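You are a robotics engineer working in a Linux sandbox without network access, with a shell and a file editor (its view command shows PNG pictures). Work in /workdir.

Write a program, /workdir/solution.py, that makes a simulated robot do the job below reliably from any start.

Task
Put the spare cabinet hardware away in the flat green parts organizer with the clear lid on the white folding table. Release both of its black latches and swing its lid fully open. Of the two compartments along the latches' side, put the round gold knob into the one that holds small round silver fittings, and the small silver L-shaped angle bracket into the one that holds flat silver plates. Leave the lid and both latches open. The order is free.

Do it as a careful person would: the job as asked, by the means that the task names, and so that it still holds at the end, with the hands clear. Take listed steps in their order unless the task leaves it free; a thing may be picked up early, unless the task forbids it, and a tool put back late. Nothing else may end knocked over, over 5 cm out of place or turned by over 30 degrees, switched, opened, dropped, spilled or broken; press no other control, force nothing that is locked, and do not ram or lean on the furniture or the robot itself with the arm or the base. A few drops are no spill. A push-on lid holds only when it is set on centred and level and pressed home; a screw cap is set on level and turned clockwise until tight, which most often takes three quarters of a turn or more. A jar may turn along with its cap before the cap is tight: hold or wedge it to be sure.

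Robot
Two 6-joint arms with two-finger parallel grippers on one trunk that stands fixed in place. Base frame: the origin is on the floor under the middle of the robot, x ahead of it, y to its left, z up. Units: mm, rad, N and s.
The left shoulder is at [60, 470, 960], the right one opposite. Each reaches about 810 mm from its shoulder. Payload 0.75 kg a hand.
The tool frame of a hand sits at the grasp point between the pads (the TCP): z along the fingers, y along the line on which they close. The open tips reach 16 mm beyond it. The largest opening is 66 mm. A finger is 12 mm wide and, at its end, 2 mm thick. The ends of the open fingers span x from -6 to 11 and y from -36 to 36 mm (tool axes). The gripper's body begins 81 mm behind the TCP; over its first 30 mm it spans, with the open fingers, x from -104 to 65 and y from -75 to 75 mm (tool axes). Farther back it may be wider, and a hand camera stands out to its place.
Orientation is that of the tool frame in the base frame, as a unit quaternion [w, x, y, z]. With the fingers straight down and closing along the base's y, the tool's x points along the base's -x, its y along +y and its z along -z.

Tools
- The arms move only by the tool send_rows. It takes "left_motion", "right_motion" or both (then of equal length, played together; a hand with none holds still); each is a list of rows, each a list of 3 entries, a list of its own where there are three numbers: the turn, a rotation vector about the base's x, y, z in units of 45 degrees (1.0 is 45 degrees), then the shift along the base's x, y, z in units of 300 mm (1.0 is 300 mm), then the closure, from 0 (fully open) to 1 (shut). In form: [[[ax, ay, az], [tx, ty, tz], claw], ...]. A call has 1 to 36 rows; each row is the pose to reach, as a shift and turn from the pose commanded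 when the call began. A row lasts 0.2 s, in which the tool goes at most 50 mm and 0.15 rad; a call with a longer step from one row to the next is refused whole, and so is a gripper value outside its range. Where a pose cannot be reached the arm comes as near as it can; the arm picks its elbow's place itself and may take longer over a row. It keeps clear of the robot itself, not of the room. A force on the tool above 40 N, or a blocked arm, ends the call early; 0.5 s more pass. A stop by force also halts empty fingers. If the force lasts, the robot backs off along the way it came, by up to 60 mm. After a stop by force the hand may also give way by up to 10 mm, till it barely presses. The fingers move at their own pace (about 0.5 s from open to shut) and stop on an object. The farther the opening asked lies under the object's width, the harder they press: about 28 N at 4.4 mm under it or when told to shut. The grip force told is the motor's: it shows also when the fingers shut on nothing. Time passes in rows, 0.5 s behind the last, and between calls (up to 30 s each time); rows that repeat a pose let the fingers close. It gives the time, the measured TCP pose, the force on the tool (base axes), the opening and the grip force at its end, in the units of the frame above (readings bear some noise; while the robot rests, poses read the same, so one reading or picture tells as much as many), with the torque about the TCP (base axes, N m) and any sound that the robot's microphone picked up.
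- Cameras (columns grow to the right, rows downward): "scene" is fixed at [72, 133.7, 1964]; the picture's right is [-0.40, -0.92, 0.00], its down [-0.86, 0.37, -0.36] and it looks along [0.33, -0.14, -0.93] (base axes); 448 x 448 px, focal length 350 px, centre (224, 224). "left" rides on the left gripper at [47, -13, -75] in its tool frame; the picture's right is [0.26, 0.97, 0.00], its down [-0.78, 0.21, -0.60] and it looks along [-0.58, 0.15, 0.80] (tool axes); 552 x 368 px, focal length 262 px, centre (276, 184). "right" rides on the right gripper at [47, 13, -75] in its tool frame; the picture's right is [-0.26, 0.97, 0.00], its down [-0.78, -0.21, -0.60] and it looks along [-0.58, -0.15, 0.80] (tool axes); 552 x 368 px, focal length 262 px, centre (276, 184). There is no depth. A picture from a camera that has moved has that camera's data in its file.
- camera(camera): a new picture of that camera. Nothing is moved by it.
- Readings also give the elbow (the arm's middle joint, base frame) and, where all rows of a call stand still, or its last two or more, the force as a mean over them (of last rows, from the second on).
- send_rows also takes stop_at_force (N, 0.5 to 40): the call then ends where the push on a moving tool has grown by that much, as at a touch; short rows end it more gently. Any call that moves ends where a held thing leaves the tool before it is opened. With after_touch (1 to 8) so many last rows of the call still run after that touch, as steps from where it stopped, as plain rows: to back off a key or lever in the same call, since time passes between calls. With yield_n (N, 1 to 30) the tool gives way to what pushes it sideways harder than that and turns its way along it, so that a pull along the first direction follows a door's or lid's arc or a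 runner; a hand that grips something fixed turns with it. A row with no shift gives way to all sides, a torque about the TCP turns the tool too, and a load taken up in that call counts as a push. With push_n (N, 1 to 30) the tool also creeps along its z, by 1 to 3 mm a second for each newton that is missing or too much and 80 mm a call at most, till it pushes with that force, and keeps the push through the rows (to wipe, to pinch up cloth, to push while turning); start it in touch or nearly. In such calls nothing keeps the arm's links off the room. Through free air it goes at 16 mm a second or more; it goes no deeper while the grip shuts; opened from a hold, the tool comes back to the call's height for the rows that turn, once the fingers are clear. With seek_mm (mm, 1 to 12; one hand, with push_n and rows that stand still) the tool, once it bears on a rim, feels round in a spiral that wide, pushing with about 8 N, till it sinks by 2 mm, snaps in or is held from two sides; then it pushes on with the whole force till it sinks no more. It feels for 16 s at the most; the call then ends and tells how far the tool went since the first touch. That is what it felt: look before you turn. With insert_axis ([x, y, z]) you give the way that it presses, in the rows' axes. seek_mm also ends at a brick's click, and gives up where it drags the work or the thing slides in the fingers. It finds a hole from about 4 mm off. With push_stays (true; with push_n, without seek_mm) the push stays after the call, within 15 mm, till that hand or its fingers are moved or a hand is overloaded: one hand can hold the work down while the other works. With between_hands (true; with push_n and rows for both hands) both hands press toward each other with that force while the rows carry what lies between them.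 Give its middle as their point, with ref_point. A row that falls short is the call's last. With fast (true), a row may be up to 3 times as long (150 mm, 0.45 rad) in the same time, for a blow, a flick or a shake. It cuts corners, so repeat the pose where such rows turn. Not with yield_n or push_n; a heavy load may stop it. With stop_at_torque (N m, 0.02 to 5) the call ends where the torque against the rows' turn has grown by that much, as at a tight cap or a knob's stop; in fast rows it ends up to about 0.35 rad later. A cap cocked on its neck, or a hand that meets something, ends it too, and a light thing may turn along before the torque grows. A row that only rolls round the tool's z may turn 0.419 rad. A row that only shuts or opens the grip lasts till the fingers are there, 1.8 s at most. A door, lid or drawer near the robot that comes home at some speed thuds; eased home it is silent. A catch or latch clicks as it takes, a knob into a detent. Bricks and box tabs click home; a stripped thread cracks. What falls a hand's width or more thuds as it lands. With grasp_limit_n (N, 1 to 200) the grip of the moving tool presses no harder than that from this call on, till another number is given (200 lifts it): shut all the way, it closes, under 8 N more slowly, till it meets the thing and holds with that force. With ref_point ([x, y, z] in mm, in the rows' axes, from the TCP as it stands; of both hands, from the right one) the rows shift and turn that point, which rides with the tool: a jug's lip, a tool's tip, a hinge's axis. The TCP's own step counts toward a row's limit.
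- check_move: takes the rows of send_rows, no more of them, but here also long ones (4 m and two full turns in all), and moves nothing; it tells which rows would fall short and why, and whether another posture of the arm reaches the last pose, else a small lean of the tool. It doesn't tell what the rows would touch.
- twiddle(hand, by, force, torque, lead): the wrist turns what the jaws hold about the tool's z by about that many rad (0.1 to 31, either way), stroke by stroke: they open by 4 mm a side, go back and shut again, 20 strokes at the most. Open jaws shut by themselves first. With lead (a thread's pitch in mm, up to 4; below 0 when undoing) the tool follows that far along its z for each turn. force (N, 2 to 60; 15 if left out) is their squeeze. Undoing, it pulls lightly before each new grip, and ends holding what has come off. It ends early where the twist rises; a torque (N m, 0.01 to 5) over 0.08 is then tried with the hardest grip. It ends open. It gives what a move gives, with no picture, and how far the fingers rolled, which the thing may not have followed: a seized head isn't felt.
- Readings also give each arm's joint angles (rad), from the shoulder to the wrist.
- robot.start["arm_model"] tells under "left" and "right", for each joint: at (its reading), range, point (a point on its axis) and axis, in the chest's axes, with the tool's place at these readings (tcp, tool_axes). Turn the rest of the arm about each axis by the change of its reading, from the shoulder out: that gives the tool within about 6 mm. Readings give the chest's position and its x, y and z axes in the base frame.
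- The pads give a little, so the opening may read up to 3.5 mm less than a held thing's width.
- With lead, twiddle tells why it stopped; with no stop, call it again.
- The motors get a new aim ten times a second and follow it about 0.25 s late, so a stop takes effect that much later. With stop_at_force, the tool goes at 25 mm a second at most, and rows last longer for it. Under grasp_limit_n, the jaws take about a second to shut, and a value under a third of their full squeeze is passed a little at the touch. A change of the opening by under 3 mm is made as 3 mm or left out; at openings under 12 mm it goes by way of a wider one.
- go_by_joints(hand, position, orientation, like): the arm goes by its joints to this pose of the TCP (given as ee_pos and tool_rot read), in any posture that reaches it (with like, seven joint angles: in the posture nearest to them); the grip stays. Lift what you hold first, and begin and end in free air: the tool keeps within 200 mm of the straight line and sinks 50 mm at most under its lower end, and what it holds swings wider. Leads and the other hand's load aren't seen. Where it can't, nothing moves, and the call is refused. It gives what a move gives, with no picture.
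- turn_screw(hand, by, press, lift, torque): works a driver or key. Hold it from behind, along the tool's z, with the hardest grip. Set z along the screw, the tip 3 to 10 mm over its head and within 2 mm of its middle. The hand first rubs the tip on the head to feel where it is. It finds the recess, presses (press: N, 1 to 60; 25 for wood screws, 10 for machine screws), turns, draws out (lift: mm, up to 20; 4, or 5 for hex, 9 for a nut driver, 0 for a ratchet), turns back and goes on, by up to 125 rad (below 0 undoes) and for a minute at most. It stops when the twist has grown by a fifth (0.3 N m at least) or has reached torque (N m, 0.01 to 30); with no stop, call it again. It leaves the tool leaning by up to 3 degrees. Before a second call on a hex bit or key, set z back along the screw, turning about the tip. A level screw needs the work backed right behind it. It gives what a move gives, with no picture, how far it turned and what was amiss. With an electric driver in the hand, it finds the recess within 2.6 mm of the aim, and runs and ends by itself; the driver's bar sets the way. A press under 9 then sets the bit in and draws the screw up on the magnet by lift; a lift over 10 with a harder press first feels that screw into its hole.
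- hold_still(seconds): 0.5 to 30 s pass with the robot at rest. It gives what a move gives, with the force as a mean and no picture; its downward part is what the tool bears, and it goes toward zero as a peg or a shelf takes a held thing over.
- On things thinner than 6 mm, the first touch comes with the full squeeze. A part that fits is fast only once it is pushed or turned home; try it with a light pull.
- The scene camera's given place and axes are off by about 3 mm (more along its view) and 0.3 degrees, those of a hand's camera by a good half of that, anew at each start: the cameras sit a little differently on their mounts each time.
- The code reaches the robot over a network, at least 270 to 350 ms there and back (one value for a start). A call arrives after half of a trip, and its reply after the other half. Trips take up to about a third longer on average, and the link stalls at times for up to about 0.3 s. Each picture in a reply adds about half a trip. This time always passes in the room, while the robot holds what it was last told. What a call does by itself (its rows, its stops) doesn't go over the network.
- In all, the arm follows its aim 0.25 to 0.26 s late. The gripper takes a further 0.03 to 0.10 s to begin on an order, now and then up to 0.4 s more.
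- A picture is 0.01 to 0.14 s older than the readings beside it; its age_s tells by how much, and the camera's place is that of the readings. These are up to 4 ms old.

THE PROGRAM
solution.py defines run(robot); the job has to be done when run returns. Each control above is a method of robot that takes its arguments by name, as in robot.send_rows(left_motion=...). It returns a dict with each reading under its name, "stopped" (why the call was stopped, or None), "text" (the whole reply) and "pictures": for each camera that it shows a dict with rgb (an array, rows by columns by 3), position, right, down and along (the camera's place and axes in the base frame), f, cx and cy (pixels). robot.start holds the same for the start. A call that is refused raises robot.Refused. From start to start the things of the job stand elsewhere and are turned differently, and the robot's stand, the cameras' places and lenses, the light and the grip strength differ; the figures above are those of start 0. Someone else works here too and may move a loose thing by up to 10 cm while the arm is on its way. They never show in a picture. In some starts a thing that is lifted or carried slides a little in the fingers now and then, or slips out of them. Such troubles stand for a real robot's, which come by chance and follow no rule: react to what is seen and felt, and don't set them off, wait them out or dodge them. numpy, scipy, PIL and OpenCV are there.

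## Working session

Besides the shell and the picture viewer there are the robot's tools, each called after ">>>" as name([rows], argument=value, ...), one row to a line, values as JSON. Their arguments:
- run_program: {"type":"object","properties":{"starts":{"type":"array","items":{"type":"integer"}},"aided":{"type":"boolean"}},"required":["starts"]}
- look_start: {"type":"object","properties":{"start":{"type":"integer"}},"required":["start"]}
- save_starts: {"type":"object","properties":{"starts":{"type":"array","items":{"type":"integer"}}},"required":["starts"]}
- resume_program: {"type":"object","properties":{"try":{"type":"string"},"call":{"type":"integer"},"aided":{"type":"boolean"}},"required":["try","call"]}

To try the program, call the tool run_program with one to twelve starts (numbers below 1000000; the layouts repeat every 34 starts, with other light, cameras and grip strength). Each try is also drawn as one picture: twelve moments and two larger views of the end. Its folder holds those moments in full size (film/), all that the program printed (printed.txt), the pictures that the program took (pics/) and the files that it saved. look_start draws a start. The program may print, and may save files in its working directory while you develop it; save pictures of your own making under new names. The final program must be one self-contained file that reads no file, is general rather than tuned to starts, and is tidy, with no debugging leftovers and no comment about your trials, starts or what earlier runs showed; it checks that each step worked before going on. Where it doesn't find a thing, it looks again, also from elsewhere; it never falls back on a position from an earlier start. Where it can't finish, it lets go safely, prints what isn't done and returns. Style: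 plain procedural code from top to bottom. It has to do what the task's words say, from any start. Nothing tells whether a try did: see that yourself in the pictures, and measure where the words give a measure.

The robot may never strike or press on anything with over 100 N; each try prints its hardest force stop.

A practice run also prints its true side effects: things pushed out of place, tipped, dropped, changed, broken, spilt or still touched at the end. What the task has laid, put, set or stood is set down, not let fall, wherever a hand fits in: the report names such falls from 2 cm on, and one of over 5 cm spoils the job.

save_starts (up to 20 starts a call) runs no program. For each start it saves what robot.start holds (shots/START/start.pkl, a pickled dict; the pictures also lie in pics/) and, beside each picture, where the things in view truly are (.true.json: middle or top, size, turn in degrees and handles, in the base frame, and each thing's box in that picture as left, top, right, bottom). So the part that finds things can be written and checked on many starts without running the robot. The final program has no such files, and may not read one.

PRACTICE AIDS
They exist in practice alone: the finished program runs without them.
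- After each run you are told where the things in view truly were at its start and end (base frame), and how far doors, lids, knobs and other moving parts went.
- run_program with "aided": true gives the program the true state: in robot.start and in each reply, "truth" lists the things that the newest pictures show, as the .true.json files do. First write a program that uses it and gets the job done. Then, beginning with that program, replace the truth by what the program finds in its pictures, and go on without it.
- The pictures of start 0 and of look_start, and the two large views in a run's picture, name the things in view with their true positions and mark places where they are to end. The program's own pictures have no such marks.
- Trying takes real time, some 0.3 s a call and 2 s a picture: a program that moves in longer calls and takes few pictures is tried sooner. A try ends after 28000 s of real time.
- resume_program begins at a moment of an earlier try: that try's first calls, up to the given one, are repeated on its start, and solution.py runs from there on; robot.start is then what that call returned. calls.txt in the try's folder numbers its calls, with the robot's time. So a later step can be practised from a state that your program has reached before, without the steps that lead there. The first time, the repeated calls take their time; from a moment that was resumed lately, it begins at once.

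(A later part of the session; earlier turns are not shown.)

```bash
cd /workdir; tail -n 90 solution.py; cat dev/tab.py; python3 dev/tab.py
```

```text
def ry(a): c,s=np.cos(a),np.sin(a); return np.array([[c,0,s],[0,1,0],[-s,0,c]])
def rz(a): c,s=np.cos(a),np.sin(a); return np.array([[c,-s,0],[s,c,0],[0,0,1]])
def fk(h,q):
    A=rz(q[0]); e=SH[h]+A@ry(q[1]+A1)@[0,0,L1]; F=A@ry(q[1]+q[2]-np.pi/2); w=e+F[:,0]*L2
    R=F@rx(q[3])@ry(q[4])@rx(q[5])@T0
    return w+R[:,2]*L3,R
def ik(h,p,R):
    w=p-L3*R[:,2]-SH[h]; r=np.hypot(w[0],w[1]); d=np.linalg.norm(w)
    c=(d*d-L1*L1-L2*L2)/(2*L1*L2)
    if abs(c)>1: return None
    b=np.arccos(c); a=np.arctan2(r,w[2])-np.arctan2(L2*np.sin(b),L1+L2*c)
    q=[np.arctan2(w[1],w[0]),a-A1,b+A1]
    M=(rz(q[0])@ry(q[1]+q[2]-np.pi/2)).T@R@T0.T
    q+=[np.arctan2(M[1,0],-M[2,0]),np.arccos(np.clip(M[0,0],-1,1)),np.arctan2(M[0,1],M[0,2])]
    q=np.array(q)
    return q if np.all(q>LO) and np.all(q<HI) else None
def joints(h): return np.delete(np.array(S.r[h+'_joint angles']),2)*SG[h]
def jac(h,q):
    p,R=fk(h,q); J=np.zeros((6,6))
    for i in range(6):
        d=np.zeros(6); d[i]=1e-5; a,b=fk(h,q+d); J[:3,i]=(a-p)/1e-5/1000; J[3:,i]=Rot.from_matrix(b@R.T).as_rotvec()/1e-5
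    return J
BIAS=np.array([2,13,9,-4,-2,3])*1e-3; PLAY=np.array([4,18,15,4,8,6])*1e-3
def send(h,qs,claw=None,**kw):
    if claw is None: claw=S.claw[h]
    p0,R0=S.cmd[h]; rows=[]
    for q in qs:
        p,R=fk(h,q); rows.append([list(Rot.from_matrix(R@R0.T).as_rotvec()/(np.pi/4)),list((p-p0)/300),float(claw)])
    S.r=S.robot.send_rows(**{h+'_motion':rows},**kw); S.claw[h]=claw
    S.cmd[h]=(p,R); S.qc[h]=qs[-1]
    if S.r['stopped']: S.cmd[h]=pose(h); S.qc[h]=joints(h); print(S.r['stopped'])
    if not S.r['text'].startswith('t:') and not S.r['stopped']: print(S.r['text'].split('t: ')[0])
    if 'sound' in S.r['text']: print([l for l in S.r['text'].split('\n') if 'sound' in l])
def follow(h,qs,claw=None,**kw):
    last=joints(h); off=S.qc[h]-last; out=[]
    for q in qs:
        d=q-last; m=np.abs(d)>0.002
        off=np.where(m,np.sign(d)*PLAY-BIAS,off); last=np.where(m,q,last); out.append(q+off)
    rows=[]; prev=S.qc[h]
    for q in out:
        (pa,Ra),(pb,Rb)=fk(h,prev),fk(h,q)
        n=int(max(np.linalg.norm(pb-pa)/44,Rot.from_matrix(Rb@Ra.T).magnitude()/0.135))+1
        rows+=[prev+(q-prev)*k/n for k in range(1,n+1)]; prev=q
    for i in range(0,len(rows),36):
        send(h,rows[i:i+36],claw,**kw)
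        if S.r['stopped']: break
def line(h,p0,R0,p,R,step):
    rv=Rot.from_matrix(R@R0.T).as_rotvec(); n=int(max(np.linalg.norm(p-p0)/step,np.linalg.norm(rv)/0.11))+1
    return [ik(h,p0+(p-p0)*k/n,Rot.from_rotvec(rv*k/n).as_matrix()@R0) for k in range(1,n+1)]
def go(h,p,R=None,claw=None,step=30,fine=0,joint=False,**kw):
    p=np.array(p,float); p0,R0=fk(h,joints(h))
    if R is None: R=R0
    q=ik(h,p,R)
    qs=list(np.linspace(joints(h),q,12)[1:]) if joint else line(h,p0,R0,p,R,step)
    if any(x is None for x in qs): print('UNREACHABLE',p); return
    follow(h,qs,claw,**kw); es=[pose(h)[0]-p]
    for k in range(fine):
        if np.linalg.norm(es[-1])<1.2: break
        e=q-joints(h); off=S.qc[h]-joints(h)+BIAS
        same=np.sign(e)*off>0.4*PLAY
        send(h,[S.qc[h]+np.where(np.abs(e)<0.0015,0,np.where(same,e,e+np.sign(e)*0.8*PLAY-off))])
        es.append(pose(h)[0]-p)
    if S.verbose: print(h,'to',p.round(),'err',*[e.round(1) for e in es],'F',S.r[h+'_force'],'w',S.r[h+'_width'])
def init2(robot):
    init(robot); S.qc={h:joints(h) for h in SH}
def run(robot):
    init2(robot)
    o,Ro=org(robot.start); u,v,z=Ro.T
    W=lambda *p:o+Ro@np.array(p,float)
    Rr=frame([0,0,-1],u)
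    S.verbose=False
    go('right',[260,-300,1200],frame([0.3,0.3,-1],[-1,1,0]),joint=True)
    go('right',W(-60,50,1100),Rr,joint=True)
    go('right',W(-60,50,995),Rr)
    send('right',[S.qc['right']]*8,push_n=18,push_stays=True)
    vv=65;R=frame(-z-0.15*u,v); T=lambda uu,zz:W(uu,vv,zz)-15*R[:,2]+33*R[:,1]
    go('left',T(132,1010),R,claw=0,joint=True)
    S.verbose=True
    go('left',T(132,985),R,step=10,fine=1)
    go('left',T(132,969),R,step=5); snap('left','p0')
    p0,R0=S.cmd['left']; w=p0-200*R0[:,2]; z0=(p0+15*R0[:,2]-33*R0[:,1])[2]
    for a in (3,6,8,10,12,14,16,18,20,22,24,26,28):
        R1=Rot.from_rotvec(-v*np.radians(a)).as_matrix()@R0
        p=w+200*R1[:,2]; p[2]+=z0-(p+15*R1[:,2]-33*R1[:,1])[2]
        send('left',[ik('left',p,R1)])
        a1,b1=pose('left')
        print(a,Ro.T@(a1+15*b1[:,2]-33*b1[:,1]-o),S.r['left_force'],S.r['left_width'],S.r['right_force'],S.r['right_ee_pos'],parts(snap('left','p%d'%a)) if a%4==0 else '')
        if S.r['stopped']: break
    go('left',pose('left')[0]+[0,0,50],step=10)
    print(parts(snap('left','p99')))
import json,pickle,numpy as np
for i in range(34):
    t=json.load(open(f'shots/{i}/pics/000_scene.true.json'))['things']
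    s=pickle.load(open(f'shots/{i}/start.pkl','rb'))
    d={}
    for x in t: d.setdefault(x['name'],x)
    l=d.get('organizer lid')
    def g(n):
        x=d.get(n)
        if not x: return None
        return (x.get('centre',x.get('top')),x.get('yaw'),x.get('tilt'))
    comp=[(x['name'],x['top'],x['yaw'],x['size']) for x in t if 'compart' in x['name']]
    print(i,'lid',l['centre'],'ang %.1f'%np.degrees(np.arctan2(l['axis'][1],l['axis'][0])),l['shut_open'],'knob',g('brass cabinet knob'),'br',g('angle bracket'),comp, 'drv',g('impact driver'))
    print('     cam',s['pictures']['scene']['position'],s['pictures']['scene']['along'],s['pictures']['scene']['f'],s['pictures']['left']['f'],s['chest position'],s['left_ee_pos'])
0 lid [445.0, -89.0, 970.0] ang -2.3 [0.0, 105.0] knob ([444.0, 148.0, 893.0], 87.0, 0) br ([509.0, 147.0, 900.0], -115.0, 0) [("organizer's front left compartment", [505.0, -17.0, 884.0], 180.0, [100.0, 136.0])] drv ([480.0, -350.0, 1018.0], 10.0, 180)
     cam [  72.   133.7 1964. ] [ 0.3286 -0.1413 -0.9338] 349.8 262.4 [0.0, 0.0, 959.8] [300.0, 469.9, 1158.6]
1 lid [414.0, -73.0, 970.0] ang 4.0 [0.0, 105.0] knob ([405.0, 222.0, 893.0], 88.0, 0) br ([339.0, 206.0, 900.0], -102.0, 0) [("organizer's front right compartment", [351.0, -3.0, 884.0], -174.0, [100.0, 136.0])] drv ([430.0, -300.0, 1018.0], 10.0, 180)
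     cam [  65.7  166.7 1965.3] [ 0.3258 -0.1716 -0.9297] 615.4 262.4 [-0.1, -0.0, 960.0] [300.2, 469.7, 1157.5]
2 lid [467.0, -152.0, 970.0] ang -6.9 [0.0, 105.0] knob ([387.0, 104.0, 893.0], -83.0, 0) br ([303.0, 110.0, 900.0], 112.0, 0) [("organizer's front right compartment", [419.0, -72.0, 884.0], 175.0, [100.0, 136.0]), ("organizer's front left compartment", [533.0, -85.0, 884.0], 175.0, [100.0, 136.0])] drv ([380.0, -400.0, 1018.0], 10.0, 180)
     cam [ 295.4  128.6 2005.1] [ 0.1287 -0.2217 -0.9666] 514.5 262.4 [-0.1, -0.1, 960.0] [300.5, 469.9, 1158.0]
3 lid [437.0, -246.0, 970.0] ang -50.7 [0.0, 105.0] knob ([444.0, 15.0, 893.0], -28.0, 0) br ([345.0, 3.0, 900.0], -180.0, 0) [("organizer's front right compartment", [458.0, -155.0, 884.0], 131.0, [100.0, 136.0])] drv ([430.0, -500.0, 1018.0], 10.0, 180)
     cam [ 621.6   77.7 2000.6] [-0.2776 -0.0336 -0.9601] 352.1 262.4 [0.2, -0.0, 960.1] [300.8, 469.7, 1158.0]
4 lid [476.0, 77.0, 970.0] ang 160.1 [0.0, 105.0] knob ([393.0, 317.0, 893.0], 60.0, 0) br ([340.0, 320.0, 900.0], -90.0, 0) [("organizer's front right compartment", [505.0, -12.0, 884.0], -18.0, [100.0, 136.0]), ("organizer's front left compartment", [397.0, 27.0, 884.0], -18.0, [100.0, 136.0])] drv None
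     cam [ 322.9  -93.9 2009.1] [ 0.0087  0.2141 -0.9768] 615.4 262.4 [-0.2, 0.1, 959.9] [300.3, 469.6, 1158.6]
5 lid [483.0, -111.0, 970.0] ang 3.4 [0.0, 105.0] knob ([393.0, 126.0, 893.0], 7.0, 0) br ([324.0, 111.0, 900.0], -96.0, 0) [("organizer's front left compartment", [535.0, -34.0, 884.0], -175.0, [100.0, 136.0])] drv ([430.0, -400.0, 1018.0], 10.0, 180)
     cam [ 372.1  221.9 1991.9] [-0.0394 -0.3398 -0.9397] 615.4 262.4 [-0.0, -0.0, 960.0] [300.4, 470.3, 1157.8]
6 lid [392.0, 158.0, 970.0] ang 98.6 [0.0, 105.0] knob ([357.0, 351.0, 893.0], -66.0, 0) br ([281.0, 337.0, 900.0], -54.0, 0) [("organizer's front right compartment", [327.0, 90.0, 884.0], -80.0, [100.0, 136.0]), ("organizer's front left compartment", [310.0, 203.0, 884.0], -80.0, [100.0, 136.0])] drv None
     cam [ 198.5 -168.5 1991.8] [ 0.1012  0.3054 -0.9468] 575.2 262.4 [0.2, -0.0, 959.9] [300.5, 469.7, 1157.8]
7 lid [500.0, -16.0, 970.0] ang 174.2 [0.0, 105.0] knob ([458.0, 212.0, 893.0], -1.0, 0) br ([323.0, 211.0, 900.0], -96.0, 0) [("organizer's front right compartment", [549.0, -95.0, 884.0], -4.0, [100.0, 136.0])] drv ([430.0, -300.0, 1018.0], 10.0, 180)
     cam [ 310.8 -323.5 1959. ] [ 0.1019  0.3803 -0.9192] 615.4 262.4 [-0.0, 0.2, 960.1] [300.6, 469.8, 1157.8]
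8 lid [494.0, -39.0, 970.0] ang 169.6 [0.0, 105.0] knob ([385.0, 214.0, 893.0], -7.0, 0) br ([331.0, 214.0, 900.0], -58.0, 0) [("organizer's front right compartment", [537.0, -122.0, 884.0], -9.0, [100.0, 136.0]), ("organizer's front left compartment", [425.0, -101.0, 884.0], -9.0, [100.0, 136.0])] drv ([430.0, -300.0, 1018.0], 10.0, 180)
     cam [ 499.3 -447.8 2276.3] [-0.1173  0.3438 -0.9317] 615.4 262.4 [0.1, -0.0, 960.0] [300.4, 470.0, 1158.3]
9 lid [500.0, -78.0, 970.0] ang 7.5 [0.0, 105.0] knob ([473.0, 177.0, 893.0], -84.0, 0) br ([405.0, 159.0, 900.0], 152.0, 0) [("organizer's front left compartment", [546.0, 3.0, 884.0], -171.0, [100.0, 136.0])] drv ([480.0, -350.0, 1018.0], 10.0, 180)
     cam [ 524.5  493.2 2261.9] [-0.1186 -0.4027 -0.9076] 615.4 262.4 [0.1, 0.0, 959.9] [300.7, 470.4, 1158.3]
10 lid [433.0, -226.0, 970.0] ang 95.8 [0.0, 105.0] knob ([329.0, -11.0, 893.0], -70.0, 0) br ([299.0, 52.0, 900.0], 164.0, 0) [("organizer's front right compartment", [365.0, -291.0, 884.0], -82.0, [100.0, 136.0]), ("organizer's front left compartment", [353.0, -177.0, 884.0], -82.0, [100.0, 136.0])] drv ([380.0, -450.0, 1018.0], 10.0, 180)
     cam [ 531.6   13.6 1992. ] [-0.2557 -0.1687 -0.9519] 506.5 262.4 [0.1, -0.1, 960.1] [300.3, 469.9, 1158.5]
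11 lid [406.0, 45.0, 970.0] ang 175.4 [0.0, 105.0] knob ([382.0, 277.0, 893.0], -122.0, 0) br ([311.0, 272.0, 900.0], 131.0, 0) [("organizer's front right compartment", [456.0, -33.0, 884.0], -3.0, [100.0, 136.0]), ("organizer's front left compartment", [343.0, -24.0, 884.0], -3.0, [100.0, 136.0])] drv ([380.0, -250.0, 1018.0], 10.0, 180)
     cam [  84.3 -279.7 1941.8] [ 0.2574  0.269  -0.9281] 458.4 262.4 [-0.1, 0.2, 960.0] [300.3, 470.1, 1158.5]
12 lid [380.0, 169.0, 970.0] ang 101.5 [0.0, 105.0] knob ([389.0, 374.0, 893.0], 12.0, 0) br ([295.0, 356.0, 900.0], -53.0, 0) [("organizer's front right compartment", [319.0, 99.0, 884.0], -77.0, [100.0, 136.0])] drv None
     cam [  70.7  111.7 1980.4] [ 0.2008  0.1262 -0.9715] 417.5 262.4 [-0.0, -0.1, 959.9] [300.2, 469.8, 1158.0]
13 lid [528.0, -28.0, 970.0] ang 176.6 [0.0, 105.0] knob ([443.0, 190.0, 893.0], 149.0, 0) br ([376.0, 189.0, 900.0], -51.0, 0) [("organizer's front left compartment", [467.0, -99.0, 884.0], -1.0, [100.0, 136.0])] drv ([430.0, -300.0, 1018.0], 10.0, 180)
     cam [  53.3  -36.4 1950.8] [ 0.3602  0.156  -0.9197] 417.1 262.4 [-0.1, 0.1, 959.9] [300.7, 469.9, 1158.3]
14 lid [429.0, -43.0, 970.0] ang -5.1 [0.0, 105.0] knob ([394.0, 161.0, 893.0], -164.0, 0) br ([321.0, 160.0, 900.0], 175.0, 0) [("organizer's front right compartment", [379.0, 36.0, 884.0], 177.0, [100.0, 136.0]), ("organizer's front left compartment", [493.0, 26.0, 884.0], 177.0, [100.0, 136.0])] drv ([430.0, -350.0, 1018.0], 10.0, 180)
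     cam [ 645.3 -114.9 1951.6] [-0.341   0.0881 -0.9359] 341.9 262.4 [-0.1, -0.2, 960.0] [300.7, 470.5, 1158.4]
15 lid [402.0, -102.0, 970.0] ang 74.3 [0.0, 105.0] knob ([291.0, 154.0, 893.0], -67.0, 0) br ([264.0, 217.0, 900.0], 174.0, 0) [("organizer's front left compartment", [346.0, -27.0, 884.0], -104.0, [100.0, 136.0])] drv ([380.0, -350.0, 1018.0], 10.0, 180)
     cam [ -69.6   16.4 1944.6] [ 0.4152 -0.0166 -0.9096] 330.0 262.4 [-0.0, 0.2, 959.9] [300.6, 469.5, 1157.8]
16 lid [519.0, -70.0, 970.0] ang 4.6 [0.0, 105.0] knob ([437.0, 180.0, 893.0], -3.0, 0) br ([488.0, 138.0, 900.0], 66.0, 0) [("organizer's front left compartment", [570.0, 8.0, 884.0], -173.0, [100.0, 136.0])] drv ([480.0, -350.0, 1018.0], 10.0, 180)
     cam [ 234.1  100.1 2002.6] [ 0.2054 -0.1168 -0.9717] 552.8 262.4 [-0.1, 0.1, 960.1] [300.7, 469.7, 1158.1]
17 lid [501.0, -77.0, 970.0] ang 28.6 [0.0, 105.0] knob ([498.0, 171.0, 893.0], -72.0, 0) br ([392.0, 160.0, 900.0], 31.0, 0) [("organizer's front left compartment", [515.0, 16.0, 884.0], -149.0, [100.0, 136.0])] drv ([480.0, -350.0, 1018.0], 10.0, 180)
     cam [  49.8   18.4 1965.4] [ 0.3753 -0.0177 -0.9267] 320.0 262.4 [0.2, -0.0, 960.0] [300.3, 470.2, 1157.7]
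18 lid [431.0, 151.0, 970.0] ang 109.9 [0.0, 105.0] knob ([459.0, 429.0, 893.0], 104.0, 0) br ([381.0, 369.0, 900.0], -116.0, 0) [("organizer's front right compartment", [381.0, 72.0, 884.0], -68.0, [100.0, 136.0]), ("organizer's front left compartment", [342.0, 179.0, 884.0], -68.0, [100.0, 136.0])] drv None
     cam [  87.3   20.7 1999.3] [ 0.2401  0.1546 -0.9584] 466.0 262.4 [0.2, -0.2, 960.0] [300.3, 469.6, 1158.1]
19 lid [400.0, -31.0, 970.0] ang 0.0 [0.0, 105.0] knob ([408.0, 229.0, 893.0], -102.0, 0) br ([326.0, 179.0, 900.0], 173.0, 0) [("organizer's front right compartment", [343.0, 43.0, 884.0], -178.0, [100.0, 136.0]), ("organizer's front left compartment", [457.0, 43.0, 884.0], -178.0, [100.0, 136.0])] drv ([430.0, -300.0, 1018.0], 10.0, 180)
     cam [ -37.1 -111.1 1940.5] [ 0.3918 -0.0087 -0.92  ] 434.5 262.4 [0.1, -0.0, 960.2] [300.3, 470.4, 1158.2]
20 lid [404.0, -164.0, 970.0] ang 91.1 [0.0, 105.0] knob ([401.0, 67.0, 893.0], 91.0, 0) br ([307.0, 60.0, 900.0], 80.0, 0) [("organizer's front right compartment", [331.0, -222.0, 884.0], -87.0, [100.0, 136.0]), ("organizer's front left compartment", [329.0, -108.0, 884.0], -87.0, [100.0, 136.0])] drv ([380.0, -450.0, 1018.0], 10.0, 180)
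     cam [  66.7 -138.6 1971. ] [ 0.283  -0.0156 -0.959 ] 457.6 262.4 [0.1, -0.1, 960.1] [300.4, 469.5, 1158.3]
21 lid [480.0, -83.0, 970.0] ang -4.0 [0.0, 105.0] knob ([513.0, 168.0, 893.0], -27.0, 0) br ([454.0, 129.0, 900.0], -143.0, 0) [("organizer's front right compartment", [428.0, -5.0, 884.0], 178.0, [100.0, 136.0]), ("organizer's front left compartment", [542.0, -13.0, 884.0], 178.0, [100.0, 136.0])] drv ([480.0, -350.0, 1018.0], 10.0, 180)
     cam [ 377.4   67.2 2016.2] [ 0.0023 -0.164  -0.9865] 610.0 262.4 [0.1, 0.4, 959.9] [300.1, 470.2, 1158.2]
22 lid [501.0, -45.0, 970.0] ang -172.0 [0.0, 105.0] knob ([544.0, 229.0, 893.0], -97.0, 0) br ([431.0, 207.0, 900.0], -24.0, 0) [("organizer's front right compartment", [568.0, -110.0, 884.0], 10.0, [100.0, 136.0]), ("organizer's front left compartment", [455.0, -126.0, 884.0], 10.0, [100.0, 136.0])] drv ([530.0, -300.0, 1018.0], 10.0, 180)
     cam [ 473.  -279.3 1979.6] [-0.0968  0.2847 -0.9537] 571.5 262.4 [0.1, 0.0, 960.0] [300.4, 470.2, 1158.3]
23 lid [373.0, -138.0, 970.0] ang 96.3 [0.0, 105.0] knob ([407.0, 74.0, 893.0], -51.0, 0) br ([273.0, 60.0, 900.0], -145.0, 0) [("organizer's front right compartment", [306.0, -203.0, 884.0], -82.0, [100.0, 136.0]), ("organizer's front left compartment", [293.0, -90.0, 884.0], -82.0, [100.0, 136.0])] drv ([380.0, -450.0, 1018.0], 10.0, 180)
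     cam [  -2.7  130.7 1960.3] [ 0.3369 -0.0309 -0.941 ] 419.4 262.4 [-0.1, -0.2, 960.2] [300.3, 470.3, 1157.6]
24 lid [495.0, 21.0, 970.0] ang -174.9 [0.0, 105.0] knob ([496.0, 242.0, 893.0], 1.0, 0) br ([372.0, 261.0, 900.0], 149.0, 0) [("organizer's front right compartment", [559.0, -47.0, 884.0], 7.0, [100.0, 136.0]), ("organizer's front left compartment", [445.0, -58.0, 884.0], 7.0, [100.0, 136.0])] drv ([480.0, -250.0, 1018.0], 10.0, 180)
     cam [ 435.3 -198.8 2002.2] [-0.0843  0.2289 -0.9698] 615.4 262.4 [-0.1, 0.1, 960.0] [300.6, 469.7, 1158.0]
25 lid [390.0, -119.0, 970.0] ang 88.9 [0.0, 105.0] knob ([405.0, 52.0, 893.0], -142.0, 0) br ([312.0, 73.0, 900.0], 115.0, 0) [] drv ([380.0, -450.0, 1018.0], 10.0, 180)
     cam [ -14.3  -11.8 1962.3] [ 0.3488  0.0118 -0.9371] 329.4 262.4 [-0.0, 0.2, 960.1] [300.1, 469.9, 1157.9]
26 lid [395.0, 5.0, 970.0] ang -128.9 [0.0, 105.0] knob ([364.0, 255.0, 893.0], -137.0, 0) br ([288.0, 237.0, 900.0], 34.0, 0) [("organizer's front right compartment", [489.0, 3.0, 884.0], 53.0, [100.0, 136.0])] drv ([380.0, -250.0, 1018.0], 10.0, 180)
     cam [ 386.5  -87.6 2008.8] [-0.0864  0.1455 -0.9856] 579.2 262.4 [-0.0, 0.0, 959.9] [300.2, 470.5, 1158.4]
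27 lid [498.0, -19.0, 970.0] ang 0.0 [0.0, 105.0] knob ([546.0, 207.0, 893.0], -70.0, 0) br ([475.0, 200.0, 900.0], 175.0, 0) [("organizer's front right compartment", [441.0, 55.0, 884.0], -178.0, [100.0, 136.0]), ("organizer's front left compartment", [555.0, 55.0, 884.0], -178.0, [100.0, 136.0])] drv ([530.0, -300.0, 1018.0], 10.0, 180)
     cam [ 358.7  188.6 2001.8] [ 0.0708 -0.2536 -0.9647] 615.4 262.4 [-0.1, -0.1, 960.0] [300.1, 470.4, 1158.1]
28 lid [501.0, 43.0, 970.0] ang -173.7 [0.0, 105.0] knob ([505.0, 304.0, 893.0], 104.0, 0) br ([445.0, 302.0, 900.0], 10.0, 0) [] drv ([530.0, -200.0, 1018.0], 10.0, 180)
     cam [ 376.2 -182.1 2007.4] [ 0.0468  0.2827 -0.9581] 615.4 262.4 [-0.3, -0.1, 960.0] [300.3, 470.2, 1157.7]
29 lid [423.0, -33.0, 970.0] ang 17.5 [0.0, 105.0] knob ([447.0, 219.0, 893.0], 145.0, 0) br ([356.0, 211.0, 900.0], -71.0, 0) [("organizer's front right compartment", [347.0, 21.0, 884.0], -161.0, [100.0, 136.0])] drv ([430.0, -300.0, 1018.0], 10.0, 180)
     cam [ 229.1  340.8 1943. ] [ 0.0807 -0.4369 -0.8959] 506.2 262.4 [-0.1, -0.0, 960.2] [300.7, 470.5, 1158.4]
30 lid [489.0, -25.0, 970.0] ang 11.0 [0.0, 105.0] knob ([443.0, 210.0, 893.0], 14.0, 0) br ([355.0, 224.0, 900.0], 107.0, 0) [] drv ([430.0, -300.0, 1018.0], 10.0, 180)
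     cam [ 143.   183.  1970.2] [ 0.3174 -0.1698 -0.933 ] 601.3 262.4 [0.0, 0.1, 960.2] [300.4, 470.2, 1157.9]
31 lid [495.0, -54.0, 970.0] ang -6.3 [0.0, 105.0] knob ([540.0, 213.0, 893.0], -149.0, 0) br ([465.0, 208.0, 900.0], 131.0, 0) [("organizer's front right compartment", [447.0, 26.0, 884.0], 175.0, [100.0, 136.0])] drv ([530.0, -300.0, 1018.0], 10.0, 180)
     cam [ 238.     4.6 2009.9] [ 0.1844 -0.0383 -0.9821] 567.0 262.4 [0.0, 0.1, 959.9] [300.6, 469.9, 1157.6]
32 lid [442.0, -38.0, 970.0] ang 4.0 [0.0, 105.0] knob ([392.0, 200.0, 893.0], -106.0, 0) br ([317.0, 217.0, 900.0], -116.0, 0) [("organizer's front right compartment", [379.0, 32.0, 884.0], -174.0, [100.0, 136.0]), ("organizer's front left compartment", [493.0, 40.0, 884.0], -174.0, [100.0, 136.0])] drv ([430.0, -300.0, 1018.0], 10.0, 180)
     cam [ 286.5  357.5 1939.2] [ 0.045  -0.4146 -0.9089] 546.8 262.4 [-0.0, 0.1, 960.1] [300.3, 470.4, 1158.0]
33 lid [373.0, -123.0, 970.0] ang 89.4 [0.0, 105.0] knob ([360.0, 90.0, 893.0], 70.0, 0) br ([297.0, 46.0, 900.0], -91.0, 0) [("organizer's front right compartment", [299.0, -179.0, 884.0], -89.0, [100.0, 136.0]), ("organizer's front left compartment", [299.0, -65.0, 884.0], -89.0, [100.0, 136.0])] drv ([380.0, -400.0, 1018.0], 10.0, 180)
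     cam [-174.3  -96.1 2279.1] [ 0.3625  0.0642 -0.9298] 473.0 262.4 [0.0, -0.1, 960.2] [300.5, 470.5, 1157.9]
```

View /workdir/dev/sheet0.png

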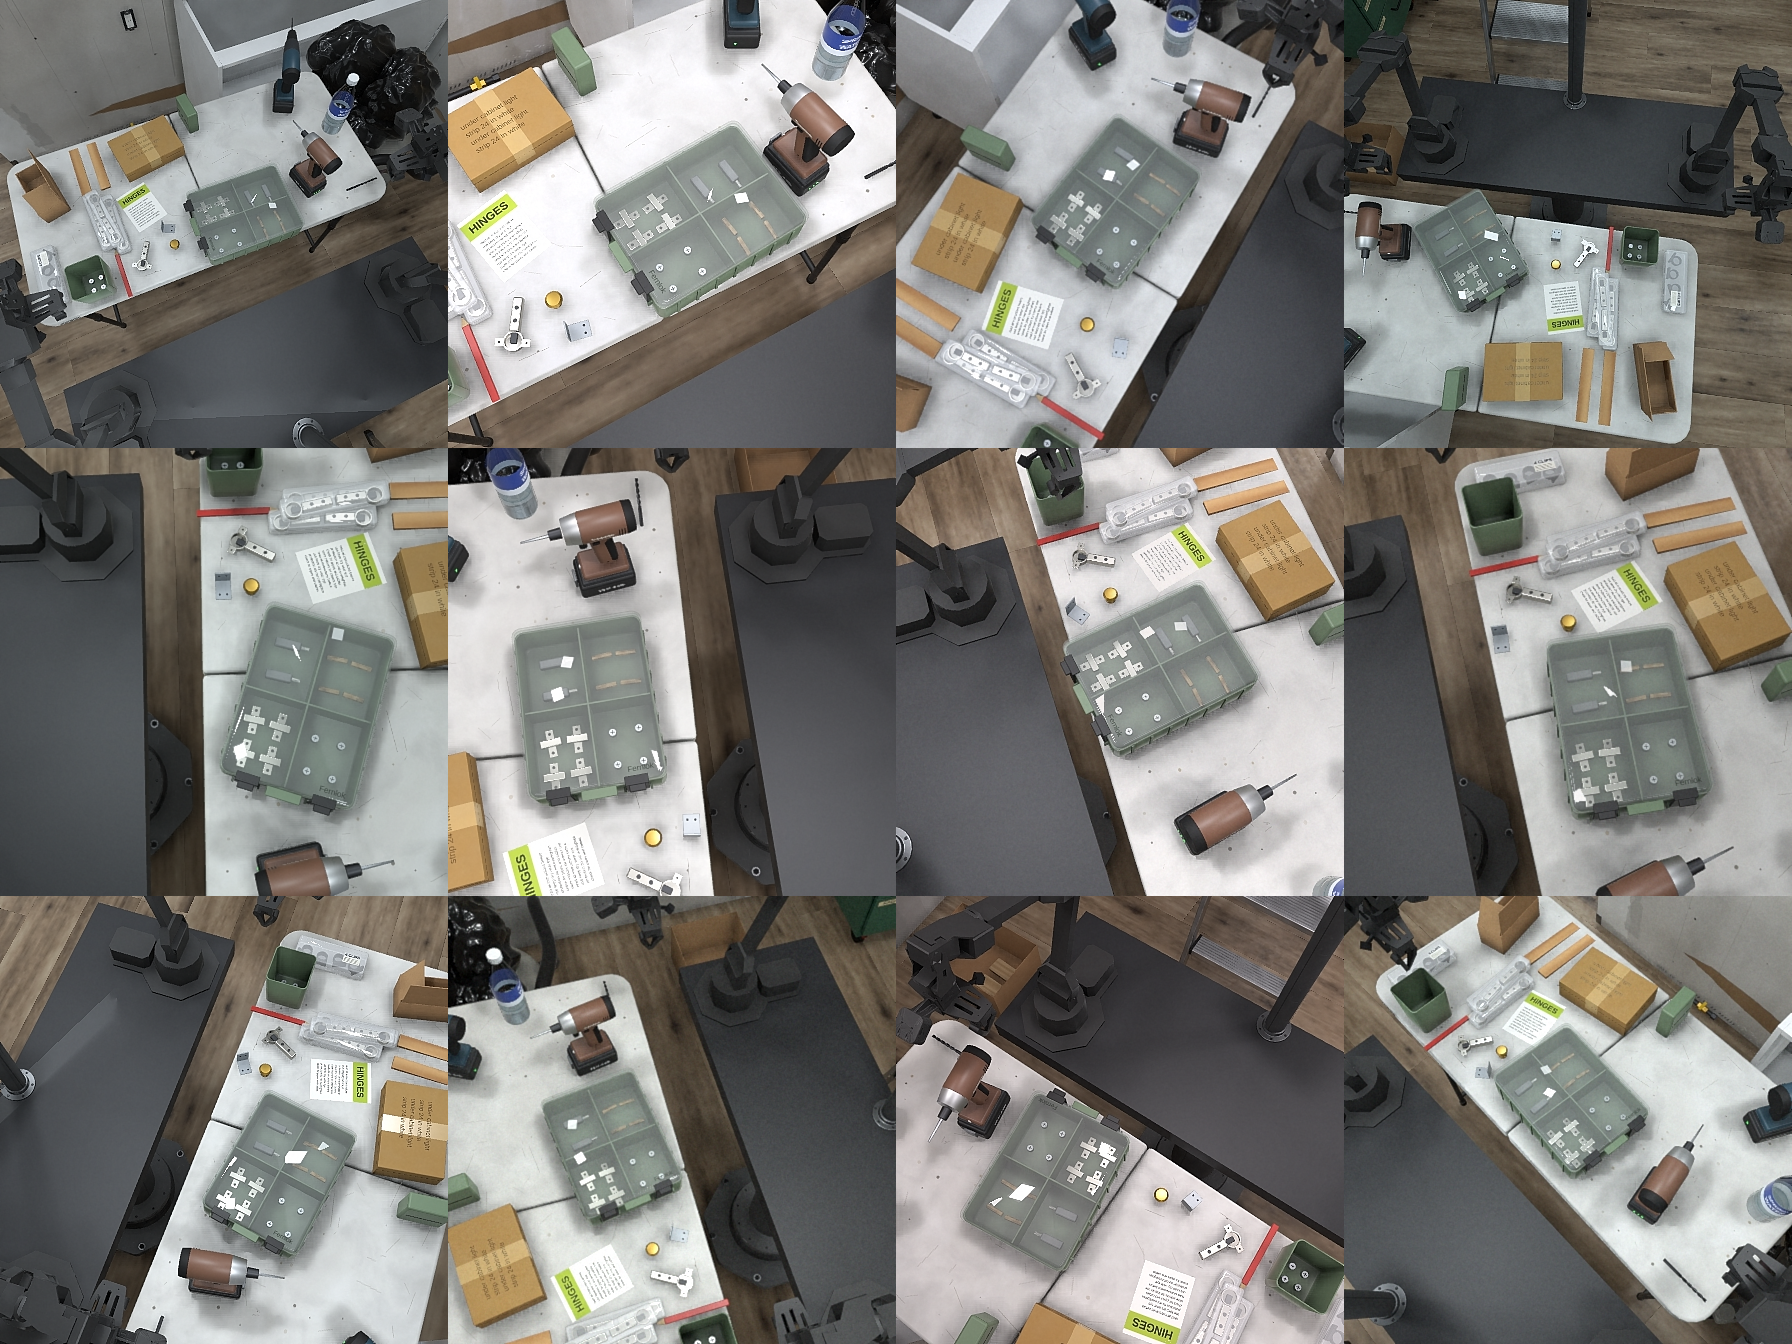

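```bash
cd /workdir; ls runs/003_start1 runs/011_start1 runs/011_start1/film; cat dev/mont.py dev/zoom.py; python3 -c "
import json
for x in json.load(open('shots/2/pics/000_scene.true.json'))['things']: print(x)"
```

```text
runs/003_start1:
a1.pkl
a1.png
a2.pkl
a2.png
a3.pkl
a3.png
a4.pkl
a4.png
a5.pkl
a5.png
a6.pkl
a6.png
calls.txt
film
film.png
pics
printed.txt
s3.pkl
s3.png
s4.pkl
s4.png
s5.pkl
s5.png
s6.pkl
s6.png
solution.py

runs/011_start1:
calls.txt
film
film.png
p0.pkl
p0.png
p12.pkl
p12.png
p16.pkl
p16.png
p20.pkl
p20.png
p24.pkl
p24.png
p28.pkl
p28.png
p8.pkl
p8.png
p99.pkl
p99.png
pics
printed.txt
solution.py

runs/011_start1/film:
00_0s.png
01_6s.png
02_6s.png
03_14s.png
04_20s.png
05_20s.png
06_25s.png
07_25s.png
08_31s.png
09_37s.png
10_37s.png
11_40s.png
import sys
from PIL import Image, ImageDraw
out=sys.argv[1]; cols=int(sys.argv[2]); sc=float(sys.argv[3]); fs=sys.argv[4:]
ims=[Image.open(f).convert('RGB') for f in fs]
w=int(max(i.width for i in ims)*sc); h=int(max(i.height for i in ims)*sc)
W=Image.new('RGB',(w*cols,h*((len(ims)+cols-1)//cols)))
for k,i in enumerate(ims):
    j=i.resize((int(i.width*sc),int(i.height*sc)),Image.BICUBIC)
    ImageDraw.Draw(j).text((3,3),'/'.join(fs[k].split('/')[-3:]),fill=(255,255,0))
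    W.paste(j,(w*(k%cols),h*(k//cols)))
W.save(out)
import sys
from PIL import Image, ImageDraw
import numpy as np
def zoom(f,x0,y0,x1,y1,s,gamma=0.6,step=10):
    im=Image.open(f).convert('RGB')
    a=(255*(np.asarray(im)/255.)**gamma).astype('uint8')
    j=Image.fromarray(a).crop((x0,y0,x1,y1)).resize(((x1-x0)*s,(y1-y0)*s),Image.BICUBIC)
    d=ImageDraw.Draw(j)
    for x in range((x0//step+1)*step,x1,step):
        d.line([((x-x0)*s,0),((x-x0)*s,6)],fill=(255,0,0)); d.text(((x-x0)*s-8,7),str(x),fill=(255,0,0))
        for y in range((y0//step+1)*step,y1,step): d.ellipse([(x-x0)*s-1,(y-y0)*s-1,(x-x0)*s+1,(y-y0)*s+1],fill=(255,0,0))
    for y in range((y0//step+1)*step,y1,step): d.text((0,(y-y0)*s-5),str(y),fill=(255,0,0))
    return j
if __name__=='__main__':
    zoom(sys.argv[1],*map(int,sys.argv[2:7])).save('dev/z.png')
{'name': 'organizer left latch', 'centre': [550.0, -3.0, 957.0], 'handles': [[551.0, 4.0, 975.0]], 'moves': 'turns', 'axis': [-0.99, 0.12, 0.0], 'pivot': [550.0, -4.0, 925.0], 'now': 0.0, 'shut_open': [0.0, 60.0], 'box': [139, 225, 160, 247]}
{'name': 'organizer right latch', 'centre': [421.0, 12.0, 957.0], 'handles': [[422.0, 19.0, 975.0]], 'moves': 'turns', 'axis': [-0.99, 0.12, 0.0], 'pivot': [421.0, 11.0, 925.0], 'now': 0.0, 'shut_open': [0.0, 60.0], 'box': [189, 262, 210, 284]}
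{'name': 'organizer lid', 'centre': [467.0, -152.0, 970.0], 'handles': [[486.0, 10.0, 961.0]], 'moves': 'turns', 'axis': [0.99, -0.12, 0.0], 'pivot': [449.0, -312.0, 954.0], 'now': -0.0, 'shut_open': [0.0, 105.0], 'box': [133, 114, 306, 286]}
{'name': 'brass cabinet knob', 'centre': [387.0, 104.0, 893.0], 'size': [31.0, 29.0, 27.0], 'yaw': -83.0, 'tilt': 0, 'foot_top_z': [880.0, 907.0], 'box': [184, 317, 199, 332]}
{'name': "organizer's front right compartment", 'top': [419.0, -72.0, 884.0], 'size': [100.0, 136.0], 'yaw': 175.0}
{'name': 'angle bracket', 'centre': [303.0, 110.0, 900.0], 'size': [40.0, 30.0, 40.0], 'yaw': 112.0, 'tilt': 0, 'foot_top_z': [880.0, 920.0], 'box': [216, 337, 233, 359]}
{'name': "organizer's front left compartment", 'top': [533.0, -85.0, 884.0], 'size': [100.0, 136.0], 'yaw': 175.0}
{'name': 'impact driver', 'centre': [380.0, -400.0, 1018.0], 'size': [124.0, 62.0, 164.0], 'yaw': 10.0, 'tilt': 180, 'foot_top_z': [936.0, 1100.0], 'handles': [[378.0, -400.0, 998.0]], 'box': [285, 79, 356, 145]}
{'name': 'impact driver chuck', 'centre': [459.0, -386.0, 1071.0], 'moves': 'turns', 'axis': [0.98, 0.17, 0.0], 'pivot': [444.0, -389.0, 1071.0], 'now': 0.0, 'shut_open': [0.0, 360.0], 'box': [255, 78, 291, 94]}
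{'name': 'green parts cup', 'centre': [320.0, 360.0, 935.0], 'size': [105.0, 105.0, 110.0], 'yaw': -90.0, 'tilt': 0, 'foot_top_z': [880.0, 990.0], 'box': [124, 422, 185, 448]}
{'name': 'impact driver battery', 'centre': [385.0, -399.0, 908.0], 'size': [114.0, 75.0, 56.0], 'yaw': 10.0, 'tilt': 180, 'foot_top_z': [880.0, 936.0], 'box': [276, 110, 333, 158]}
{'name': 'lid', 'centre': [550.0, -590.0, 1120.0], 'size': [33.0, 33.0, 13.0], 'yaw': -90.0, 'tilt': 0, 'foot_top_z': [1113.0, 1126.0]}
{'name': 'plinth clip pack', 'centre': [400.0, 490.0, 896.0], 'size': [190.0, 70.0, 32.0], 'yaw': 0.0, 'tilt': 0, 'foot_top_z': [880.0, 912.0]}
{'name': 'cam fitting', 'centre': [305.0, 375.0, 890.0], 'size': [15.0, 15.0, 12.0], 'yaw': -95.0, 'tilt': 0, 'foot_top_z': [884.0, 896.0]}
{'name': 'cam fitting', 'centre': [335.0, 375.0, 890.0], 'size': [15.0, 15.0, 12.0], 'yaw': -93.0, 'tilt': 0, 'foot_top_z': [884.0, 896.0]}
{'name': 'twist drill bit', 'centre': [300.0, -570.0, 884.0], 'size': [120.0, 8.0, 8.0], 'yaw': -90.0, 'tilt': 0, 'foot_top_z': [880.0, 888.0], 'box': [355, 78, 380, 118]}
```

```bash
cd /workdir; cat runs/011_start1/printed.txt | cut -c1-230; cat runs/011_start1/calls.txt | head -20 | cut -c1-160; python3 dev/mont.py dev/m.png 3 1.0 runs/003_start1/a[1-5].png runs/011_start1/p99.png
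```

```text
left to [338.  89. 995.] err [-1.4 -0.  -3.8] [ 0.4  0.4 -0.7] F [-11.1, 13.6, -5.7] w 65.9
left to [338.  89. 979.] err [ 0.7 -0.2  8.4] F [7.6, -5.5, 21.3] w 65.1
3 [133.19  64.39 977.51] [3.5, -8.0, 10.3] 65.9 [1.8, 3.6, 24.0] [369.2, -136.6, 990.5] 
6 [143.83  66.15 977.64] [1.5, -6.4, 10.9] 65.9 [2.8, 3.0, 24.7] [368.8, -135.5, 990.5] 
8 [150.36  67.68 977.24] [-1.4, -4.0, 6.3] 66.2 [2.0, 3.9, 23.5] [368.7, -134.6, 990.3] [('left latch', 0.0), ('right latch', 0.1), ('lid', -0.0), ('parts organizer', [413.0, -68.0, 916.0], -176.0)]
10 [155.09  69.72 977.19] [2.8, -13.8, 9.3] 66.2 [0.6, 5.0, 20.7] [367.0, -130.9, 990.5] 
12 [159.69  71.92 977.11] [-1.2, -7.5, 3.3] 66.2 [4.2, 11.3, 24.7] [364.9, -126.6, 990.4] [('left latch', 0.0), ('right latch', 0.2), ('lid', -0.0), ('parts organizer', [409.0, -59.0, 916.0], -175.0)]
14 [166.4   73.89 976.92] [-4.8, -8.9, 4.3] 66.2 [1.3, 16.8, 23.6] [360.8, -122.1, 990.6] 
16 [168.13  73.94 976.87] [7.2, -27.7, 10.8] 66.2 [2.5, 17.9, 24.6] [360.5, -120.6, 990.6] [('left latch', 0.0), ('right latch', 0.3), ('lid', -0.0), ('parts organizer', [405.0, -52.0, 916.0], -176.0)]
18 [176.74  74.78 976.73] [2.1, -18.7, 6.1] 66.2 [0.7, 17.6, 23.5] [356.4, -116.0, 990.7] 
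20 [182.58  75.17 976.66] [5.8, -27.1, 8.9] 66.2 [0.1, 19.6, 25.1] [354.7, -114.5, 990.6] [('left latch', 0.0), ('right latch', 0.6), ('lid', -0.0), ('parts organizer', [399.0, -40.0, 916.0], -178.0)]
22 [211.37  67.32 965.53] [3.6, -5.2, 5.1] 65.9 [-1.5, 13.4, 26.9] [358.3, -118.9, 990.4] 
24 [218.4   67.99 964.66] [1.8, -3.3, 3.0] 65.9 [-0.6, 15.0, 26.3] [358.3, -119.0, 990.4] [('left latch', 0.0), ('right latch', 47.3), ('lid', -0.0), ('parts organizer', [403.0, -45.0, 916.0], -178.0)]
26 [224.03  67.92 962.24] [3.9, -6.4, -2.2] 65.9 [-0.9, 15.7, 26.8] [358.3, -119.1, 990.4] 
28 [227.6   68.1  959.73] [5.8, -11.6, -3.3] 66.2 [0.0, 16.0, 26.2] [358.1, -119.1, 990.5] [('left latch', 0.0), ('right latch', 60.0), ('lid', -0.0), ('parts organizer', [403.0, -45.0, 916.0], -178.0)]
left to [ 329.  175. 1034.] err [3.1 1.6 2.2] F [-2.3, 2.2, -8.5] w 65.9
[('left latch', 0.0), ('right latch', 59.6), ('lid', -0.0), ('parts organizer', [403.0, -48.0, 916.0], -177.0)]
1 2.9 s send_rows
2 6.0 s send_rows
3 7.7 s send_rows
4 10.2 s send_rows
5 13.8 s send_rows
6 15.3 s send_rows
7 16.4 s send_rows
8 18.0 s send_rows
9 18.4 s camera
10 19.7 s send_rows
11 20.8 s send_rows
12 21.9 s send_rows
13 22.4 s camera
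14 23.8 s send_rows
15 25.0 s send_rows
16 25.4 s camera
17 26.8 s send_rows
18 28.0 s send_rows
19 28.4 s camera
20 29.7 s send_rows
```

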